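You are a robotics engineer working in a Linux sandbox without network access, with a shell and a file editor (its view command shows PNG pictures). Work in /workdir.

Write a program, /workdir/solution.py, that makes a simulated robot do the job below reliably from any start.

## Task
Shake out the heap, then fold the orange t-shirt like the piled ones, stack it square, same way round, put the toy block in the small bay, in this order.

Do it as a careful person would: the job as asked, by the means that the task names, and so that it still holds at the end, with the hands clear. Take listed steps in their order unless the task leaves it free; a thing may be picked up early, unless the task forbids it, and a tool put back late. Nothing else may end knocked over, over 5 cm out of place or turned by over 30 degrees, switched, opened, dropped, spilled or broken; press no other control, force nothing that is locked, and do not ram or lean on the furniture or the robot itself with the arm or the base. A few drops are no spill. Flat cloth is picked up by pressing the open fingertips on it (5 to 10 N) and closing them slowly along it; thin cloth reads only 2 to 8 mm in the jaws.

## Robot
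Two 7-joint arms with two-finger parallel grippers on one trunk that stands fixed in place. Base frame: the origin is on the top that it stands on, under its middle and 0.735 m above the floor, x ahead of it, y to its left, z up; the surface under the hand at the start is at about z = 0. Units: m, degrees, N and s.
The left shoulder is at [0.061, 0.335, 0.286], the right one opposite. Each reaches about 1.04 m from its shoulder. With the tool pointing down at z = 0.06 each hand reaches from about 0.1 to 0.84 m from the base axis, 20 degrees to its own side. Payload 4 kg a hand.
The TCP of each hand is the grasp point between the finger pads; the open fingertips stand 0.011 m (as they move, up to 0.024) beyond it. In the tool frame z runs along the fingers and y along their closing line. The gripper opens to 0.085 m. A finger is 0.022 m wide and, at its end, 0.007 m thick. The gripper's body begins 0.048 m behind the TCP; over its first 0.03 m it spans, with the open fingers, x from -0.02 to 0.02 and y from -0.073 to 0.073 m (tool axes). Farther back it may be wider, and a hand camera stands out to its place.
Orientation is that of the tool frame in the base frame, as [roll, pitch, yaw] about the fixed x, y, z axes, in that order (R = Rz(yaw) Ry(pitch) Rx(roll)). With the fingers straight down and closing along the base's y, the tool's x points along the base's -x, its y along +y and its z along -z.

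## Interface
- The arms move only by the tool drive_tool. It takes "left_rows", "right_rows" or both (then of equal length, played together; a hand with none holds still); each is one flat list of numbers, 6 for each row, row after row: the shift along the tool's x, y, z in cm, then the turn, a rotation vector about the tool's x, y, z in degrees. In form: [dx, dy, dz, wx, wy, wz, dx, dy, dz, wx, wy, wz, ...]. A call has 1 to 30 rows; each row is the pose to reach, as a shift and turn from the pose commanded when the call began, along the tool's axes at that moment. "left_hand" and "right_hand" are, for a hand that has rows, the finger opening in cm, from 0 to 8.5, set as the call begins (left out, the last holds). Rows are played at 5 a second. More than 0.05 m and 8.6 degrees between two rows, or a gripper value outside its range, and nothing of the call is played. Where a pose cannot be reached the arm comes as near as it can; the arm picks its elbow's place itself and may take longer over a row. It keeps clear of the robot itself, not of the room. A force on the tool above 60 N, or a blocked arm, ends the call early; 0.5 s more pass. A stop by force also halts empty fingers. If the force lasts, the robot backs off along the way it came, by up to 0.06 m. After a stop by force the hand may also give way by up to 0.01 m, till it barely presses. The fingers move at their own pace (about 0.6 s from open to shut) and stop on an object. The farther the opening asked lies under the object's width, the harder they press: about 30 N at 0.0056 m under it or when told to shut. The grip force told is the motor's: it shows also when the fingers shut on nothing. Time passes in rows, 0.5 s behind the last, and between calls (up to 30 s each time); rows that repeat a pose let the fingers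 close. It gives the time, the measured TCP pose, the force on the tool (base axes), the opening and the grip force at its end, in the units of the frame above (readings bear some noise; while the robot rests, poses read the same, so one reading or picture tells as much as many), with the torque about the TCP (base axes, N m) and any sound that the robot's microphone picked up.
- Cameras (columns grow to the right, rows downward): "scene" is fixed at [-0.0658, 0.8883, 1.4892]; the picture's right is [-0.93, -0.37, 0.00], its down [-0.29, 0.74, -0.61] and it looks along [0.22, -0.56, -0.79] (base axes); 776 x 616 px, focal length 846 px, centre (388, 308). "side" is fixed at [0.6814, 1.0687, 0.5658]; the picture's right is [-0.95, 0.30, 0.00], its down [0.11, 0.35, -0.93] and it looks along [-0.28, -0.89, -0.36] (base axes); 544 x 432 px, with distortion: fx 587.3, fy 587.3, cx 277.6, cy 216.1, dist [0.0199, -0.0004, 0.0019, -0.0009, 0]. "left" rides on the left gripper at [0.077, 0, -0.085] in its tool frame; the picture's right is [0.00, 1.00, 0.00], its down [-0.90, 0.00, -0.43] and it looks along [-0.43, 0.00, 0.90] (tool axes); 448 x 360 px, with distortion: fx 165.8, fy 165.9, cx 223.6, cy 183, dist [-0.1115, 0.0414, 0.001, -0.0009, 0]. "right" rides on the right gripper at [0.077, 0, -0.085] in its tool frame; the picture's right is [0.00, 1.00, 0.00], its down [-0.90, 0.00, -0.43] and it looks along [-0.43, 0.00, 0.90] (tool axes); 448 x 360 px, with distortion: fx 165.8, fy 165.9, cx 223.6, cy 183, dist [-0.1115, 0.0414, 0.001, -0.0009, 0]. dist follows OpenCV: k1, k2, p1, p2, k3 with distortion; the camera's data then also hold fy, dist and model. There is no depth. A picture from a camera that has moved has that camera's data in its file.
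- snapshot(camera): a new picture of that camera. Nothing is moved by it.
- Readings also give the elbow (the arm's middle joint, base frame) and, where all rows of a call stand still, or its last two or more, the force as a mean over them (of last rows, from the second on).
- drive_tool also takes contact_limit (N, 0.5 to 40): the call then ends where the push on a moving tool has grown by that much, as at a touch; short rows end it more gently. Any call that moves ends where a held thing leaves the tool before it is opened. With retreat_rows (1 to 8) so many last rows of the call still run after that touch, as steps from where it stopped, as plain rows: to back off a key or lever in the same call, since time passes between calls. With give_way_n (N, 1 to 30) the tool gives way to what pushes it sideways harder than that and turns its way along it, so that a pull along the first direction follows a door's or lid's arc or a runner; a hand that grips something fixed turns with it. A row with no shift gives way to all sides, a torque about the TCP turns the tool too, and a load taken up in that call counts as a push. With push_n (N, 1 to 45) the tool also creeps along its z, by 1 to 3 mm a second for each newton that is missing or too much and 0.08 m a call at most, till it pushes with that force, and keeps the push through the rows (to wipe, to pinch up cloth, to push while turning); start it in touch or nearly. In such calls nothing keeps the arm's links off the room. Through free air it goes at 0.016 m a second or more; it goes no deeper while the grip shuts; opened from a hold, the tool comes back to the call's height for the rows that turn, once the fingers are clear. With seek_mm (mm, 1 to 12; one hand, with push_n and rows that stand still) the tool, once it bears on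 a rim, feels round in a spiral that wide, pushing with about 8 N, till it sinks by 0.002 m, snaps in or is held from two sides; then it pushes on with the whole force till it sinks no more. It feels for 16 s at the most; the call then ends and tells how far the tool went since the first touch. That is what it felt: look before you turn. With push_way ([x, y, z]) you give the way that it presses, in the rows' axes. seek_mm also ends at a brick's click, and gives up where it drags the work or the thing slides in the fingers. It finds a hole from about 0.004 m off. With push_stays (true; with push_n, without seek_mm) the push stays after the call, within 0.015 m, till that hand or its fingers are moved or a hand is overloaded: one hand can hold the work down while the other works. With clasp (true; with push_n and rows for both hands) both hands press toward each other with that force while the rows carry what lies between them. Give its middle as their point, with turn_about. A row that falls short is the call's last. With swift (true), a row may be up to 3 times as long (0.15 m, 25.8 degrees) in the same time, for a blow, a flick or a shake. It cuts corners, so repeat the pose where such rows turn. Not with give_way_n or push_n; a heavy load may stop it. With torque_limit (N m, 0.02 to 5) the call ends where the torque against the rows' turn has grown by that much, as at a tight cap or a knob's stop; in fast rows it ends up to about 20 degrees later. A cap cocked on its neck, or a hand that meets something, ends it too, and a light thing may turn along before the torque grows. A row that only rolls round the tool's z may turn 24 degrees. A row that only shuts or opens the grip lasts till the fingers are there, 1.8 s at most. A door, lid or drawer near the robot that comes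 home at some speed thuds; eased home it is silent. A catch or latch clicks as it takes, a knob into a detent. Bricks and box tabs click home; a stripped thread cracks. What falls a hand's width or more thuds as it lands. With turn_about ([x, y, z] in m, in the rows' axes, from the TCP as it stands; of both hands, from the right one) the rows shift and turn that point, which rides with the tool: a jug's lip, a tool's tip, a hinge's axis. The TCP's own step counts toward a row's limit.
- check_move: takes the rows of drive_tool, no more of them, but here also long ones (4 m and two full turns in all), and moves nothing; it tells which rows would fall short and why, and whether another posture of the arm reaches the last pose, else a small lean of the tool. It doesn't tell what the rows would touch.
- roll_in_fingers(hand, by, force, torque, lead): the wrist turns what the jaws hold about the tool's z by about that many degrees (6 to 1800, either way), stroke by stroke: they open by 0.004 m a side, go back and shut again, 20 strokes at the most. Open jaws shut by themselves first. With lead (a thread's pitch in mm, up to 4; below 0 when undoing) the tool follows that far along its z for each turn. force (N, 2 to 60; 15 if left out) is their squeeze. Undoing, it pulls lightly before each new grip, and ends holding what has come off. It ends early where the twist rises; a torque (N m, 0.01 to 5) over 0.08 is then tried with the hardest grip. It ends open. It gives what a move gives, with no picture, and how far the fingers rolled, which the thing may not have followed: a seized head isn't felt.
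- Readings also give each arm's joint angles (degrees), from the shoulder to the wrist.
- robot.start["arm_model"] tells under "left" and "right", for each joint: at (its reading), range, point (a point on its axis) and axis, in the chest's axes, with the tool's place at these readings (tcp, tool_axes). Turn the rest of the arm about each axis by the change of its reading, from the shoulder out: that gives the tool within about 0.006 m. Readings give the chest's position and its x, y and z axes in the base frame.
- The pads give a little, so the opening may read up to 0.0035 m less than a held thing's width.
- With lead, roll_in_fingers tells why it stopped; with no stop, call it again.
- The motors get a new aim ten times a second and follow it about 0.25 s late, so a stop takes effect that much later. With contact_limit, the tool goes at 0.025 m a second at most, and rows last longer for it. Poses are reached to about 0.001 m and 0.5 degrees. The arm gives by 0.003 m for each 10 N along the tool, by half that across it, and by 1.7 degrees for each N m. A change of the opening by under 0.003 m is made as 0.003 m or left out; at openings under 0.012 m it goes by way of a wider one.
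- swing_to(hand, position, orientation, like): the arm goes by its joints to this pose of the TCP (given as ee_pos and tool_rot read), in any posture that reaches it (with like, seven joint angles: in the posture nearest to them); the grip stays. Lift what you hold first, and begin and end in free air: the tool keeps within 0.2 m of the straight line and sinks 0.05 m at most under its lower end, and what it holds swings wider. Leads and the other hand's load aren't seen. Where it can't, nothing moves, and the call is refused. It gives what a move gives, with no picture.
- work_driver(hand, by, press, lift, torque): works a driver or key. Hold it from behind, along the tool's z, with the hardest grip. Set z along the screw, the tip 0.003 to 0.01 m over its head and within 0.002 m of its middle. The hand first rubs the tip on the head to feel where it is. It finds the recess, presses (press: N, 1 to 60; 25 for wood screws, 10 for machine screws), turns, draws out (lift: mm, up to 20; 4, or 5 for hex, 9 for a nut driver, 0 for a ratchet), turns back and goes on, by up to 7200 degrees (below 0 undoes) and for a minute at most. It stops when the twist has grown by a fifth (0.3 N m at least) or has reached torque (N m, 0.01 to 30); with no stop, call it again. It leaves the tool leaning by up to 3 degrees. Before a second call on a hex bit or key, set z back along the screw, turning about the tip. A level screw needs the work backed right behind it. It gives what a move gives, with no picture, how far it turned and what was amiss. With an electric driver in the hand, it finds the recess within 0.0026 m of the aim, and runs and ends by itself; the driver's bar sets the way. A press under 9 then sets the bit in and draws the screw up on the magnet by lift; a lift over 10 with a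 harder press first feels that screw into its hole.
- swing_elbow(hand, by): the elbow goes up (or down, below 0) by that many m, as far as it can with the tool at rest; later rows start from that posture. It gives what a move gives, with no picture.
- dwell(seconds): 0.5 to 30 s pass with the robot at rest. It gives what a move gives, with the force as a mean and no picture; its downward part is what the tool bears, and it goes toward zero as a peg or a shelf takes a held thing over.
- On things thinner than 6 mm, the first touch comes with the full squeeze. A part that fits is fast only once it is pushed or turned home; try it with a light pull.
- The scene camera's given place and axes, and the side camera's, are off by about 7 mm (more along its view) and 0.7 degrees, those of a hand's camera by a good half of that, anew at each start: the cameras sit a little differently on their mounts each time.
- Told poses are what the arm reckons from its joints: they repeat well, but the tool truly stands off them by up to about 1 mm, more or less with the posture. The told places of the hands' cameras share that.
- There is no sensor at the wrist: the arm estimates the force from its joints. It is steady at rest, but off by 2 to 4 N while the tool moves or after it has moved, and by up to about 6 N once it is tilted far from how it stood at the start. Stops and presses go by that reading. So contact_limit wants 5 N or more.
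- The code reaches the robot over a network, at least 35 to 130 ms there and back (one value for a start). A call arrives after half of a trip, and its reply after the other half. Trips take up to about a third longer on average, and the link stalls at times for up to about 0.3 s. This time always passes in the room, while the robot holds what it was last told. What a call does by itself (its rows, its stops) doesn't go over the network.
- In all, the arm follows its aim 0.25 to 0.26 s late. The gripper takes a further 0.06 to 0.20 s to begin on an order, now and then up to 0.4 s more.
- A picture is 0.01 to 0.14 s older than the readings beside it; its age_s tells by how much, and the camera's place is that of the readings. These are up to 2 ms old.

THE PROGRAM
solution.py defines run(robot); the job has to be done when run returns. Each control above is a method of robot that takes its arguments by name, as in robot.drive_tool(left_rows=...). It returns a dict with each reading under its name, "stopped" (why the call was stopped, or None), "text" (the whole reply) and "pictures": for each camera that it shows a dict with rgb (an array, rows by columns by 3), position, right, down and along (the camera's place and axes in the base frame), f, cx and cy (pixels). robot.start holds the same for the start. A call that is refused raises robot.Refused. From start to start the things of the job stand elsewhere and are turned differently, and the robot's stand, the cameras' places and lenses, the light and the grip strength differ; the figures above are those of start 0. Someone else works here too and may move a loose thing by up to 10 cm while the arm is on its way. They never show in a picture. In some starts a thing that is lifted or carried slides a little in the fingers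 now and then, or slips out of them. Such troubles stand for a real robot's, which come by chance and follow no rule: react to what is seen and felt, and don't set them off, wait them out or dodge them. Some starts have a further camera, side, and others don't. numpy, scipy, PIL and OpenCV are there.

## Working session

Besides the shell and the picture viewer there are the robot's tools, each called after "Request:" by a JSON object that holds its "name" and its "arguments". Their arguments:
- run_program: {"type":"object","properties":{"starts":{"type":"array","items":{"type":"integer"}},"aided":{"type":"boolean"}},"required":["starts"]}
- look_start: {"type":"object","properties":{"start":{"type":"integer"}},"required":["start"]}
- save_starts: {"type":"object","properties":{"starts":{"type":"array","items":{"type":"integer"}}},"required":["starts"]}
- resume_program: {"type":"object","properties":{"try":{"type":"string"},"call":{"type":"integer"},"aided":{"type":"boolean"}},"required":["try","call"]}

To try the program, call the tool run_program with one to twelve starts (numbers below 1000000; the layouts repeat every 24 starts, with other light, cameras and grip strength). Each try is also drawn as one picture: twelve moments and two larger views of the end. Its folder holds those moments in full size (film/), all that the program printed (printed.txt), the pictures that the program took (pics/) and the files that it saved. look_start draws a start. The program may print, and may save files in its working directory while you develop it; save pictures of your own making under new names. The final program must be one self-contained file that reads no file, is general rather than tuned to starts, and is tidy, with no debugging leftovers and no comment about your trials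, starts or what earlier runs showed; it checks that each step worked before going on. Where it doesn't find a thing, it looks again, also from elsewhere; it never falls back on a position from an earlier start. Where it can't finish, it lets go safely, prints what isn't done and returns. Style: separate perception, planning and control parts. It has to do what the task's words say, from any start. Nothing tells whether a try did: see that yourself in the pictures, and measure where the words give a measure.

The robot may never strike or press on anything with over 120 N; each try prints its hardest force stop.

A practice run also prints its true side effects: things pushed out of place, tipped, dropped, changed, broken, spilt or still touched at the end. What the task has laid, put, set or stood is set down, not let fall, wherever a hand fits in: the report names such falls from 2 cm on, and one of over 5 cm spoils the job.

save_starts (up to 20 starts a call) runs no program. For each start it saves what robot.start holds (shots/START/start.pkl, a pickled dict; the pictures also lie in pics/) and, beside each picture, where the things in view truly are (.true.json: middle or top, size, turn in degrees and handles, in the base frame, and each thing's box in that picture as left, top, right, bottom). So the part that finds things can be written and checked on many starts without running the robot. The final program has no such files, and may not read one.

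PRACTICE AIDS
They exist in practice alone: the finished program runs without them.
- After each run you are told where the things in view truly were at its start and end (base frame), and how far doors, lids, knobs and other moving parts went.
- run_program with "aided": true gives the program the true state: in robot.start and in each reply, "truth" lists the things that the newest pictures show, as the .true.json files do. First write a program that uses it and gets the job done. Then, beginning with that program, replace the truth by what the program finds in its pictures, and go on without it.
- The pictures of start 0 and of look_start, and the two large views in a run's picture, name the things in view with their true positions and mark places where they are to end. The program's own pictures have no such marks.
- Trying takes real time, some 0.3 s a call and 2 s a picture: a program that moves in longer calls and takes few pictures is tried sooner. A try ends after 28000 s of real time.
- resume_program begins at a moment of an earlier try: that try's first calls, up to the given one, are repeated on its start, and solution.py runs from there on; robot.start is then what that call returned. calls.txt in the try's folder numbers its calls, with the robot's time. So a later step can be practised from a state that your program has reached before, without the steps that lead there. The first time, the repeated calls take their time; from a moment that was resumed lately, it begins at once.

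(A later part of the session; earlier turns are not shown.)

View /workdir/out/b.png

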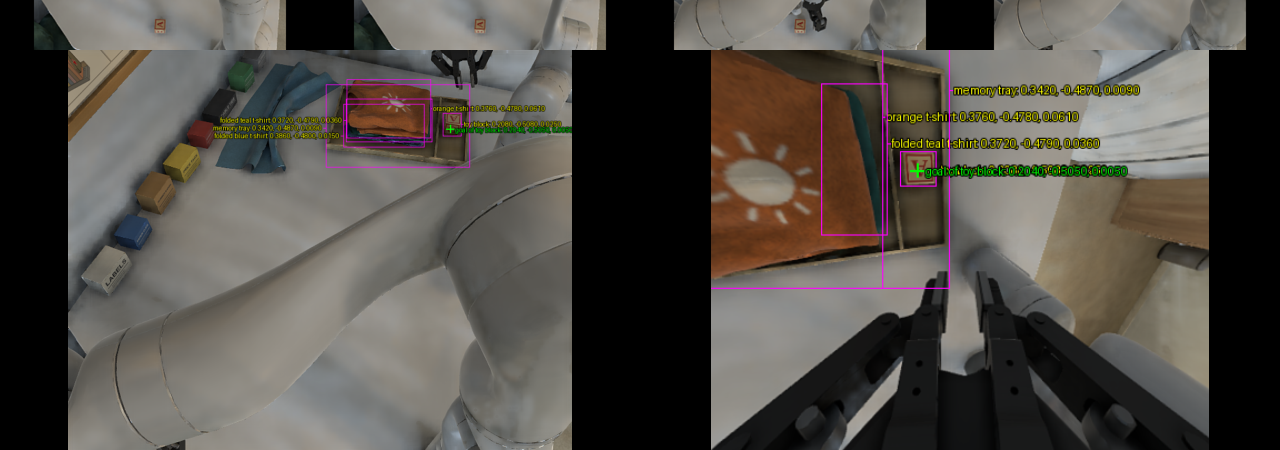

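```bash
cd /workdir && ls && wc -l src/*.py exp/*.py tools/*.py && cp -r src src_017 && cat src/a_head.py src/b_see.py
```

```text
build.sh
exp
out
pics
runs
shots
solution.py
src
src_009
src_010
src_014
start0
tools
    70 src/a_head.py
   401 src/b_see.py
   452 src/c_plan.py
   154 src/d_ctl.py
   234 src/e_job.py
   121 exp/base.py
   105 exp/dbg.py
    13 exp/e1.py
    45 exp/e2.py
    63 exp/e3.py
    60 exp/e4.py
   107 exp/job5.py
     2 exp/vary0.py
     7 exp/vary10.py
     4 exp/vary11.py
    23 exp/vary16.py
     4 exp/vary17.py
    26 tools/cal.py
    34 tools/cal2.py
    17 tools/cyc.py
    32 tools/fin.py
    22 tools/flap.py
    42 tools/geo.py
    17 tools/grips.py
    32 tools/kin.py
    51 tools/mock.py
    84 tools/mock2.py
    16 tools/mont.py
    24 tools/neck.py
    12 tools/neckrow.py
    11 tools/s.py
    30 tools/seq.py
    27 tools/sides.py
    22 tools/st.py
    27 tools/stages.py
    26 tools/swivel.py
     7 tools/v.py
  2424 total
"""Shake out a t-shirt, fold it, stack it on the pile and put the toy block away.

Parts: geometry, perception (pictures -> places), planning (places -> hand paths),
control (paths -> robot calls) and the job itself. Units are m and degrees.
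"""
import contextlib
import itertools
import math
from collections import namedtuple

import cv2
import numpy as np
from scipy.spatial.transform import Rotation

HANDS = ("left", "right")
SIDE = {"left": 1, "right": -1}


class Setback(Exception):
    """A step did not work."""


# ---------------------------------------------------------------- geometry

def unit(heading):
    return np.array([math.cos(math.radians(heading)), math.sin(math.radians(heading))])


def heading_of(vector):
    return math.degrees(math.atan2(vector[1], vector[0]))


def wrap(angle):
    return (angle + 180) % 360 - 180


class Frame:
    """A place on the table with a heading: 'ahead' runs along it, 'left' across it."""

    def __init__(self, origin, heading):
        self.origin, self.heading = np.array(origin[:2], float), heading
        self.axes = np.array([unit(heading), unit(heading + 90)])

    def at(self, ahead, left=0.0):
        return self.origin + ahead * self.axes[0] + left * self.axes[1]

    def local(self, points):
        return (np.asarray(points)[..., :2] - self.origin) @ self.axes.T


class Box(Frame):
    """A rectangle about its middle, 'length' along the heading."""

    def __init__(self, origin, heading, length, width):
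        super().__init__(origin, heading)
        self.length, self.width = length, width

    def corners(self):
        return np.array([self.at(a * self.length / 2, b * self.width / 2)
                         for a, b in ((1, 1), (1, -1), (-1, -1), (-1, 1))])

    def contains(self, points, margin=0.0):
        return (abs(self.local(points)) < (self.length / 2 + margin, self.width / 2 + margin)).all(-1)

    def facing(self, heading):
        """The same rectangle, described from the side nearest to this heading."""
        quarters = round(wrap(heading - self.heading) / 90)
        size = (self.width, self.length) if quarters % 2 else (self.length, self.width)
        return Box(self.origin, wrap(self.heading + 90 * quarters), *size)


# -------------------------------------------------------------- perception

# Colours as ranges of log(red/green) and log(green/blue), with the table top as white.
ORANGE = ((0.36, 1.4), (0.36, 1.4))
TEAL = ((-0.9, -0.36), (-0.06, 0.14))
TRAY_WOOD = ((0.04, 0.24), (0.13, 0.45))
BLOCK_WOOD = ((0.12, 1.5), (0.14, 0.6))
TABLE_GREY = ((-0.07, 0.07), (-0.08, 0.09))
PACKETS = (((0.6, 1.4), (-0.1, 0.25)), ((0.03, 0.27), (0.58, 1.3)),
           ((-0.8, -0.35), (0.2, 0.45)), ((-0.6, -0.25), (-0.5, -0.25)))
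LETTER_RED = 0.29

PILE_TOP, TRAY_RIM, BLOCK_SIZE, PACKET_MIDDLE = 0.047, 0.018, 0.04, 0.03
BODY_WIDTH, SHOULDER_GRIP = 0.315, 0.11


class View:
    """One picture, balanced to the table's white, to be read at points of the base frame."""

    def __init__(self, picture, opening=None, offset=(0, 0, 0)):
        self.camera, self.on_hand = picture, opening is not None
        self.axes = np.array([picture[name] for name in ("right", "down", "along")], float)
        self.position = picture["position"] + offset @ self.axes
        image = cv2.GaussianBlur(picture["rgb"].astype(np.float32), (0, 0), 0.7) + 4
        self.clear = np.ones(image.shape[:2], np.float32)
        if opening is not None:
            row, column = np.indices(self.clear.shape)
            below = row - picture["cy"] - 5
            self.clear[(below > 0) & (abs(column - picture["cx"]) < 22 + 700 * opening + 1.25 * below)] = 0
        pixels = image[self.clear > 0][::7]
        light = pixels.mean(1)
        pale = (np.ptp(pixels, axis=1) < 0.3 * pixels.max(1)) & (light > np.percentile(light, 45))
        self.image = image / np.median(pixels[pale] if pale.any() else pixels, axis=0)

    def project(self, points):
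        camera, rays = self.camera, (points - self.position) @ self.axes.T
        depth = np.maximum(rays[..., 2], 1e-3)
        x, y = rays[..., 0] / depth, rays[..., 1] / depth
        k1, k2, p1, p2, k3 = camera.get("dist", np.zeros(5))
        r2 = np.minimum(x * x + y * y, 25)
        gain = 1 + r2 * (k1 + r2 * (k2 + r2 * k3))
        x, y = (x * gain + 2 * p1 * x * y + p2 * (r2 + 2 * x * x),
                y * gain + 2 * p2 * x * y + p1 * (r2 + 2 * y * y))
        return (np.clip(camera["cx"] + camera["f"] * x, -9, 9999).astype(np.float32),
                np.clip(camera["cy"] + camera.get("fy", camera["f"]) * y, -9, 9999).astype(np.float32))


def mount_offset(view, tcp, tool):
    """How far a hand's camera sits off its told place, in its own axes, judged by the wide open fingers."""
    face, inside, end = 0.0128, 0.0425, -0.0277
    along, across = end + np.linspace(0.0012, 0.028, 9), inside + np.array([0.001, 0.003, 0.005])
    light = list(itertools.product([face], across, along))
    dark = [*itertools.product(face - np.array([0.0015, 0.005]), [inside], along),
            *itertools.product([face], across, (end - 0.001, end - 0.003))]
    marks = np.vstack([np.multiply(light + dark, (1, sign, 1)) for sign in (1, -1)])
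    pattern = np.tile([1] * len(light) + [-1] * len(dark), 2)
    pattern = (pattern - pattern.mean()) / pattern.std()
    grey, offset = np.log(view.image.mean(2)), np.zeros(3)
    for step, count in ((0.0015, 10), (0.0003, 6)):
        offsets = offset + step * np.array(list(itertools.product(range(-count, count + 1), repeat=3)))
        seen = cv2.remap(grey, *view.project(tcp + (marks - offsets[:, None]) @ tool.T), cv2.INTER_LINEAR)
        match = (seen * pattern).mean(1) / (seen.std(1) + 0.02)
        offset = offsets[match.argmax()]
    return view.axes @ tool @ offset * (match.max() > 0.7)


class Grid:
    """Square cells over a box on the table; rows run ahead and columns to the left."""

    def __init__(self, box, cell):
        self.box, self.cell = box, cell
        ahead, left = np.meshgrid(np.arange(-box.length / 2, box.length / 2, cell),
                                  np.arange(-box.width / 2, box.width / 2, cell), indexing="ij")
        self.points = box.origin + np.dstack([ahead, left]) @ box.axes

    def index(self, points):
        cells = (self.box.local(points) + (self.box.length / 2, self.box.width / 2)) / self.cell
        cells = np.clip(np.rint(cells).astype(int), 0, np.array(self.points.shape[:2]) - 1)
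        return cells[..., 0], cells[..., 1]

    def disc(self, radius):
        size = 2 * round(radius / self.cell) + 1
        return cv2.getStructuringElement(cv2.MORPH_ELLIPSE, (size, size))

    def morph(self, mask, operation, radius):
        return cv2.morphologyEx(mask.astype(np.uint8), operation, self.disc(radius)) > 0

    def around(self, mask, width):
        return self.morph(mask, cv2.MORPH_DILATE, width) & ~self.morph(mask, cv2.MORPH_DILATE, 0.012)

    def blobs(self, mask, smallest, largest=10.0):
        """The connected parts of a mask with an area in this range, the largest first."""
        count, labels, stats, _ = cv2.connectedComponentsWithStats(mask.astype(np.uint8))
        areas = stats[:, cv2.CC_STAT_AREA] * self.cell ** 2
        return [labels == k for k in sorted(range(1, count), key=lambda k: -areas[k])
                if smallest <= areas[k] <= largest]

    def outline(self, mask):
        contours, _ = cv2.findContours(mask.astype(np.uint8), cv2.RETR_EXTERNAL, cv2.CHAIN_APPROX_NONE)
        cells = max(contours, key=len)[:, 0]
        return self.points[cells[:, 1], cells[:, 0]]


class Plan:
    """What a view shows of a level plane, seen from straight above."""

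    def __init__(self, view, grid, height):
        u, v = view.project(np.dstack([grid.points, np.full(grid.points.shape[:2], height)]))
        self.seen = cv2.remap(view.clear, u, v, cv2.INTER_LINEAR) > 0.99
        colour = np.log(cv2.remap(view.image, u, v, cv2.INTER_LINEAR, borderValue=(1, 1, 1)))
        self.red, self.yellow = colour[..., 0] - colour[..., 1], colour[..., 1] - colour[..., 2]
        self.light = np.exp(colour.max(2))

    def coloured(self, colour):
        (red_low, red_high), (yellow_low, yellow_high) = colour
        return ((self.red > red_low) & (self.red < red_high)
                & (self.yellow > yellow_low) & (self.yellow < yellow_high) & (self.light > 0.1))

    def bare(self):
        return self.coloured(TABLE_GREY) & (self.light > 0.42)


TABLE_GRID = Grid(Box((0.45, 0), 0, 1.2, 1.9), 0.004)


def agreed(plans, masks):
    """The cells that are set in every plan that sees them: tall things lose their smear."""
    seen = np.any([plan.seen for plan in plans], axis=0)
    return seen & np.all([mask | ~plan.seen for plan, mask in zip(plans, masks)], axis=0)


def bounding_box(points):
    middle, size, angle = cv2.minAreaRect(points.astype(np.float32))
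    return Box(middle, angle, *size)


def edge(points, frame, start, end):
    """The line (offset, slope) that bounds the points ahead of the frame, over a stretch across it."""
    ahead, left = frame.local(points).T
    stations = np.linspace(start, end, 13)
    near = [ahead[abs(left - station) < 0.004] for station in stations]
    if sum(len(part) > 0 for part in near) < 7:
        raise Setback("an edge is not in sight")
    across, reach = np.array([(station, part.max()) for station, part in zip(stations, near) if len(part)]).T
    first, second = np.triu_indices(len(across), 3)
    slope = np.median((reach[second] - reach[first]) / (across[second] - across[first]))
    return np.median(reach - slope * across), slope


def fitted_box(points, heading):
    """The rectangle through the middle stretches of an outline's four sides."""
    box = bounding_box(points).facing(heading)
    for _ in range(2):
        spans = (0.36 * box.width, 0.36 * box.length) * 2
        sides = [edge(points, Frame(box.origin, box.heading + 90 * k), -span, span) for k, span in enumerate(spans)]
        (front, left, back, right), slopes = np.array(sides).T
        turn = math.degrees(math.atan(np.average(slopes, weights=np.square(spans))))
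        box = Box(box.at((front - back) / 2, (left - right) / 2), box.heading - turn, front + back, left + right)
    return box


def find_back_wall(views):
    """The row of packets along the back wall, as a frame that faces the wall."""
    spots = []
    for view in views:
        plan = Plan(view, TABLE_GRID, PACKET_MIDDLE)
        for colour in PACKETS:
            mask = TABLE_GRID.morph(plan.coloured(colour) & (plan.light > 0.3), cv2.MORPH_OPEN, 0.008)
            spots += [TABLE_GRID.points[blob].mean(0) for blob in TABLE_GRID.blobs(mask, 0.0009, 0.009)]
    spots = np.array([spot for spot in spots if spot[0] > 0.25])
    best = spots[:0]
    for one, other in itertools.combinations(spots, 2):
        if np.linalg.norm(one - other) > 0.15:
            row = spots[abs(Frame(one, heading_of(other - one)).local(spots)[:, 1]) < 0.02]
            best = max(best, row, key=len)
    if len(best) < 3:
        return None
    normal = np.linalg.svd(best - best.mean(0))[2][1]
    return Frame(best.mean(0), heading_of(normal * np.sign(normal @ best.mean(0))))


def spot(views, colour, ground):
    """Roughly where cloth of this colour lies on that ground, even if it is partly hidden."""
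    spots = []
    for view in views:
        plan = Plan(view, TABLE_GRID, 0.04)
        for blob in TABLE_GRID.blobs(TABLE_GRID.morph(plan.coloured(colour) & plan.seen, cv2.MORPH_OPEN, 0.008), 0.004):
            share = plan.coloured(ground)[TABLE_GRID.around(blob, 0.06) & plan.seen].mean()
            if share > 0.2:
                spots.append((share * blob.sum(), TABLE_GRID.points[blob].mean(0)))
    return max(spots, key=lambda item: item[0])[1] if spots else None


def find_cloth(views, grid, height):
    """The cells that the orange shirt covers."""
    plans = [Plan(view, grid, height) for view in views]
    mask = grid.morph(agreed(plans, [plan.coloured(ORANGE) for plan in plans]), cv2.MORPH_CLOSE, 0.004)
    blobs = grid.blobs(mask, 0.012)
    return blobs[0] if blobs else None


def collar_strength(view, box, height):
    """How much seam shows in the middle of the box's front end."""
    grid = Grid(Box(box.at(box.length / 2 - 0.045), box.heading, 0.05, 0.09), 0.002)
    light = np.log(Plan(view, grid, height).light)
    return np.abs(cv2.GaussianBlur(light, (0, 0), 1) - cv2.GaussianBlur(light, (0, 0), 4)).mean()


def find_pile(view):
    """The top shirt of the pile, heading for its collar, if the view shows all of it."""
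    plan = Plan(view, TABLE_GRID, PILE_TOP)
    for blob in TABLE_GRID.blobs(plan.coloured(TEAL) & plan.seen, 0.02, 0.07):
        rim = TABLE_GRID.morph(blob, cv2.MORPH_DILATE, 0.036) & ~blob
        if plan.seen[rim].all() and plan.coloured(TRAY_WOOD)[rim].mean() > 0.2:
            grid = Grid(Box(TABLE_GRID.points[blob].mean(0), 0, 0.4, 0.4), 0.002)
            points = grid.outline(grid.blobs(Plan(view, grid, PILE_TOP - 0.008).coloured(TEAL), 0)[0])
            rough = bounding_box(points)
            pile = fitted_box(points, rough.heading + (0 if rough.length > rough.width else 90))
            return max(pile, pile.facing(pile.heading + 180), key=lambda box: collar_strength(view, box, PILE_TOP))
    return None


def find_tray(view, pile):
    """The tray that the pile lies in, heading for its small bay."""
    grid = Grid(Box(pile.origin, pile.heading, 0.56, 0.4), 0.002)
    plan = Plan(view, grid, TRAY_RIM)
    mask = grid.morph(plan.coloured(TRAY_WOOD) | plan.coloured(TEAL) | plan.coloured(ORANGE), cv2.MORPH_CLOSE, 0.012)
    blobs = grid.blobs(grid.morph(mask, cv2.MORPH_OPEN, 0.01), 0.05)
    if not blobs:
        raise Setback("the tray is not in sight")
    tray = fitted_box(grid.outline(blobs[0]), pile.heading)
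    return tray.facing(heading_of(tray.origin - pile.origin))


def block_colour(view, grid, height, tray):
    """The cells that show the block's wood, leaving out those in line with the tray."""
    plan = Plan(view, grid, height)
    mask = plan.coloured(BLOCK_WOOD) & plan.seen
    if tray:
        eye, above = view.position[:2], view.position[2]
        mask &= ~tray.contains(eye + (grid.points - eye) * (above - TRAY_RIM) / (above - height), 0.005)
    return plan, mask


def find_block(views, wall, tray):
    """The toy block on the bare table, from the view that looks down on it most steeply."""
    found = []
    for view in views:
        plan, mask = block_colour(view, TABLE_GRID, BLOCK_SIZE, tray)
        for blob in TABLE_GRID.blobs(TABLE_GRID.morph(mask, cv2.MORPH_OPEN, 0.008), 0.0009, 0.005):
            middle = TABLE_GRID.points[blob].mean(0)
            lettered = np.percentile(plan.red[blob], 90) > LETTER_RED
            alone = plan.bare()[TABLE_GRID.around(blob, 0.03)].mean() > (0.4 if tray else 0.55)
            if lettered and alone and wall.local(middle)[0] < -0.08:
                offset = view.position[:2] - middle
                found.append((np.linalg.norm(offset) / view.position[2], view, middle))
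    if not found:
        return None
    _, view, middle = min(found, key=lambda item: item[0])
    grid = Grid(Box(middle, 0, 0.14, 0.14), 0.001)
    (_, top), (low, foot) = (block_colour(view, grid, height, tray) for height in (BLOCK_SIZE, 0.004))
    mask = grid.morph(top & (foot | ~low.seen), cv2.MORPH_CLOSE, 0.003)
    blobs = grid.blobs(grid.morph(mask, cv2.MORPH_OPEN, 0.003), 0.0005)
    return bounding_box(grid.outline(blobs[0])) if blobs else None


def block_is_in(view, bay):
    grid = Grid(Box(bay.origin, bay.heading, 0.044, 0.21), 0.002)
    plan = Plan(view, grid, BLOCK_SIZE)
    return ((plan.red > LETTER_RED) & plan.seen).sum() * grid.cell ** 2 > 0.00025


def free_room(views, cloth, solids):
    """For each cell of the table, how far it is to the nearest thing that is not the shirt."""
    plans = [Plan(view, TABLE_GRID, 0.0) for view in views]
    taken = agreed(plans, [~plan.bare() & ~plan.coloured(ORANGE) for plan in plans])
    taken &= ~TABLE_GRID.morph(cloth, cv2.MORPH_DILATE, 0.03)
    taken = TABLE_GRID.morph(taken, cv2.MORPH_OPEN, 0.008)
    for box in solids:
        taken |= box.contains(TABLE_GRID.points)
    return cv2.distanceTransform((~taken).astype(np.uint8), cv2.DIST_L2, 5) * TABLE_GRID.cell


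def cloth_outline(views, near, height):
    grid = Grid(Box(near, 0, 0.84, 0.84), 0.002)
    mask = find_cloth(views, grid, height)
    if mask is None:
        raise Setback("the shirt is not in sight")
    return grid.outline(mask)


def tip_of(outline, heading, near=None):
    """The point of an outline, or of its part near a place, that sticks out farthest along a heading."""
    points = outline if near is None else outline[np.linalg.norm(outline - near, axis=1) < 0.03]
    if not len(points):
        raise Setback("a sleeve is not where it was")
    reach = points @ unit(heading)
    return points[reach > reach.max() - 0.003].mean(0)


def find_sleeves(views, near, heading):
    """The two corners that stick out of the heap farthest from each other, each seen from its own side."""
    hull = cv2.convexHull(cloth_outline(views.values(), near, 0.005).astype(np.float32))[:, 0]
    spans = np.linalg.norm(hull[:, None] - hull, axis=2)
    left = max(np.unravel_index(spans.argmax(), spans.shape), key=lambda k: hull[k] @ unit(heading + 90))
    far = hull[spans[left] > spans.max() - 0.015]
    across = heading_of(hull[left] - far.mean(0))
    corners = {"left": (across, hull[left]), "right": (across + 153, far[(far @ unit(across + 90)).argmax()])}
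    return {hand: tip_of(cloth_outline([views[hand]], near, 0.003), *corners[hand]) for hand in HANDS}


def flap_edge(view, crease, left):
    """Where the shoulder seam of a flap that lies folded over a crease shows as a dark line, if it does."""
    grid = Grid(Box(crease.at(0.09, left), crease.heading, 0.2, 0.07), 0.001)
    light = np.log(Plan(view, grid, 0.005).light)
    dark = np.clip(cv2.GaussianBlur(light, (0, 0), 6) - cv2.GaussianBlur(light, (0, 0), 1.2), -0.06, 0.06)
    depth, slope, across = np.meshgrid(np.arange(0.055, 0.13, 0.001), np.arange(0.15, 0.75, 0.05),
                                       np.linspace(-0.03, 0.03, 31), indexing="ij")
    lines = crease.origin + np.stack([depth - slope * across * np.sign(left), left + across], -1) @ crease.axes
    darkness = dark[grid.index(lines)].mean(2).max(1)
    return crease.at(depth[darkness.argmax(), 0, 0], left) if darkness.max() > 0.03 else None


def find_seams(views, crease):
    """Both shoulder seams of a shirt whose top lies folded over a crease, if both show."""
    seams = {hand: flap_edge(views[hand], crease, 0.01 + SHOULDER_GRIP * SIDE[hand]) for hand in HANDS}
    return None if any(seam is None for seam in seams.values()) else seams


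class Shape:
    """An outline, measured in a frame."""

    def __init__(self, outline, frame):
        self.frame, self.local = frame, frame.local(outline)

    def reach(self, axis, sign, station):
        near = self.local[abs(self.local[:, 1 - axis] - station) < 0.006, axis] * sign
        if not len(near):
            raise Setback("the shirt is out of shape")
        return sign * near.max()

    def back(self, left):
        """Where the outline's back end is, at a place across it."""
        return self.reach(0, -1, left)

    def side(self, sign, ahead):
        """Where the outline's left (+1) or right (-1) side is, at a place along it."""
        return self.reach(1, sign, ahead)

    def cuff(self, sign):
        """The outer end of a sleeve."""
        upper = self.local[self.local[:, 0] < self.local[:, 0].min() + 0.2]
        reach = upper[:, 1] * sign
        return np.array([upper[reach > reach.max() - 0.015, 0].mean(), sign * reach.max()])

    def neck(self):
        """How far to the left the notch of the collar lies."""
        body = self.local[abs(self.local[:, 1]) < 0.12]
        hull = cv2.convexHull(body.astype(np.float32))
        top = body[(body[:, 0] < body[:, 0].min() + 0.05) & (abs(body[:, 1]) < 0.075)]
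        depth = np.array([cv2.pointPolygonTest(hull, point.tolist(), True) for point in top])
        if not len(top) or depth.max() < 0.006:
            return 0.0
        return np.average(top[:, 1], weights=np.maximum(depth - 0.4 * depth.max(), 0))


class Sleeves(Shape):
    """A shirt that has been laid down, however well. Its frame stands between the cuffs and heads for the hem."""

    def __init__(self, outline, heading):
        self.tips = {hand: tip_of(outline, heading + 110 * SIDE[hand]) for hand in HANDS}
        across = self.tips["left"] - self.tips["right"]
        super().__init__(outline, Frame(self.tips["right"] + across / 2, heading_of(across) - 90))
        self.apart = np.linalg.norm(across) > 0.33 and abs(wrap(self.frame.heading - heading)) < 35
        self.shoulders_out = self.local[abs(self.local[:, 1]) < 0.12, 0].min() < -0.05


class Spread(Shape):
    """A shirt that lies spread out. Its frame stands mid-hem and heads from the collar to the hem."""

    def __init__(self, outline, heading):
        reach = Frame((0, 0), heading).local(outline)
        lower = reach[reach[:, 0] > reach[:, 0].max() - 0.15, 1]
        frame = Frame(Frame((0, 0), heading).at(reach[:, 0].max(), (lower.min() + lower.max()) / 2), heading)
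        for _ in range(3):
            hem, hem_slope = edge(outline, frame, -0.11, 0.11)
            left, left_slope = edge(outline, Frame(frame.origin, frame.heading + 90), 0.04, 0.16)
            right, right_slope = edge(outline, Frame(frame.origin, frame.heading - 90), -0.16, -0.04)
            left, right = left + 0.1 * left_slope, right - 0.1 * right_slope
            turn = math.degrees(math.atan((2 * hem_slope + left_slope + right_slope) / 4))
            frame = Frame(frame.at(hem, (left - right) / 2), frame.heading - turn)
        super().__init__(outline, frame)
        self.width = left + right
        self.length, slope = edge(outline, Frame(frame.origin, frame.heading + 180), -0.11, 0.11)
        self.top = Frame(frame.at(-self.length), frame.heading - math.degrees(math.atan(slope)))

    def is_even(self, sleeves, length):
        """Whether the body has its full width and at least this length, and lies square to the sleeves."""
        return (abs(self.width - BODY_WIDTH) < 0.03 and self.length > length
                and abs(wrap(self.frame.heading - sleeves.frame.heading)) < 12)
```

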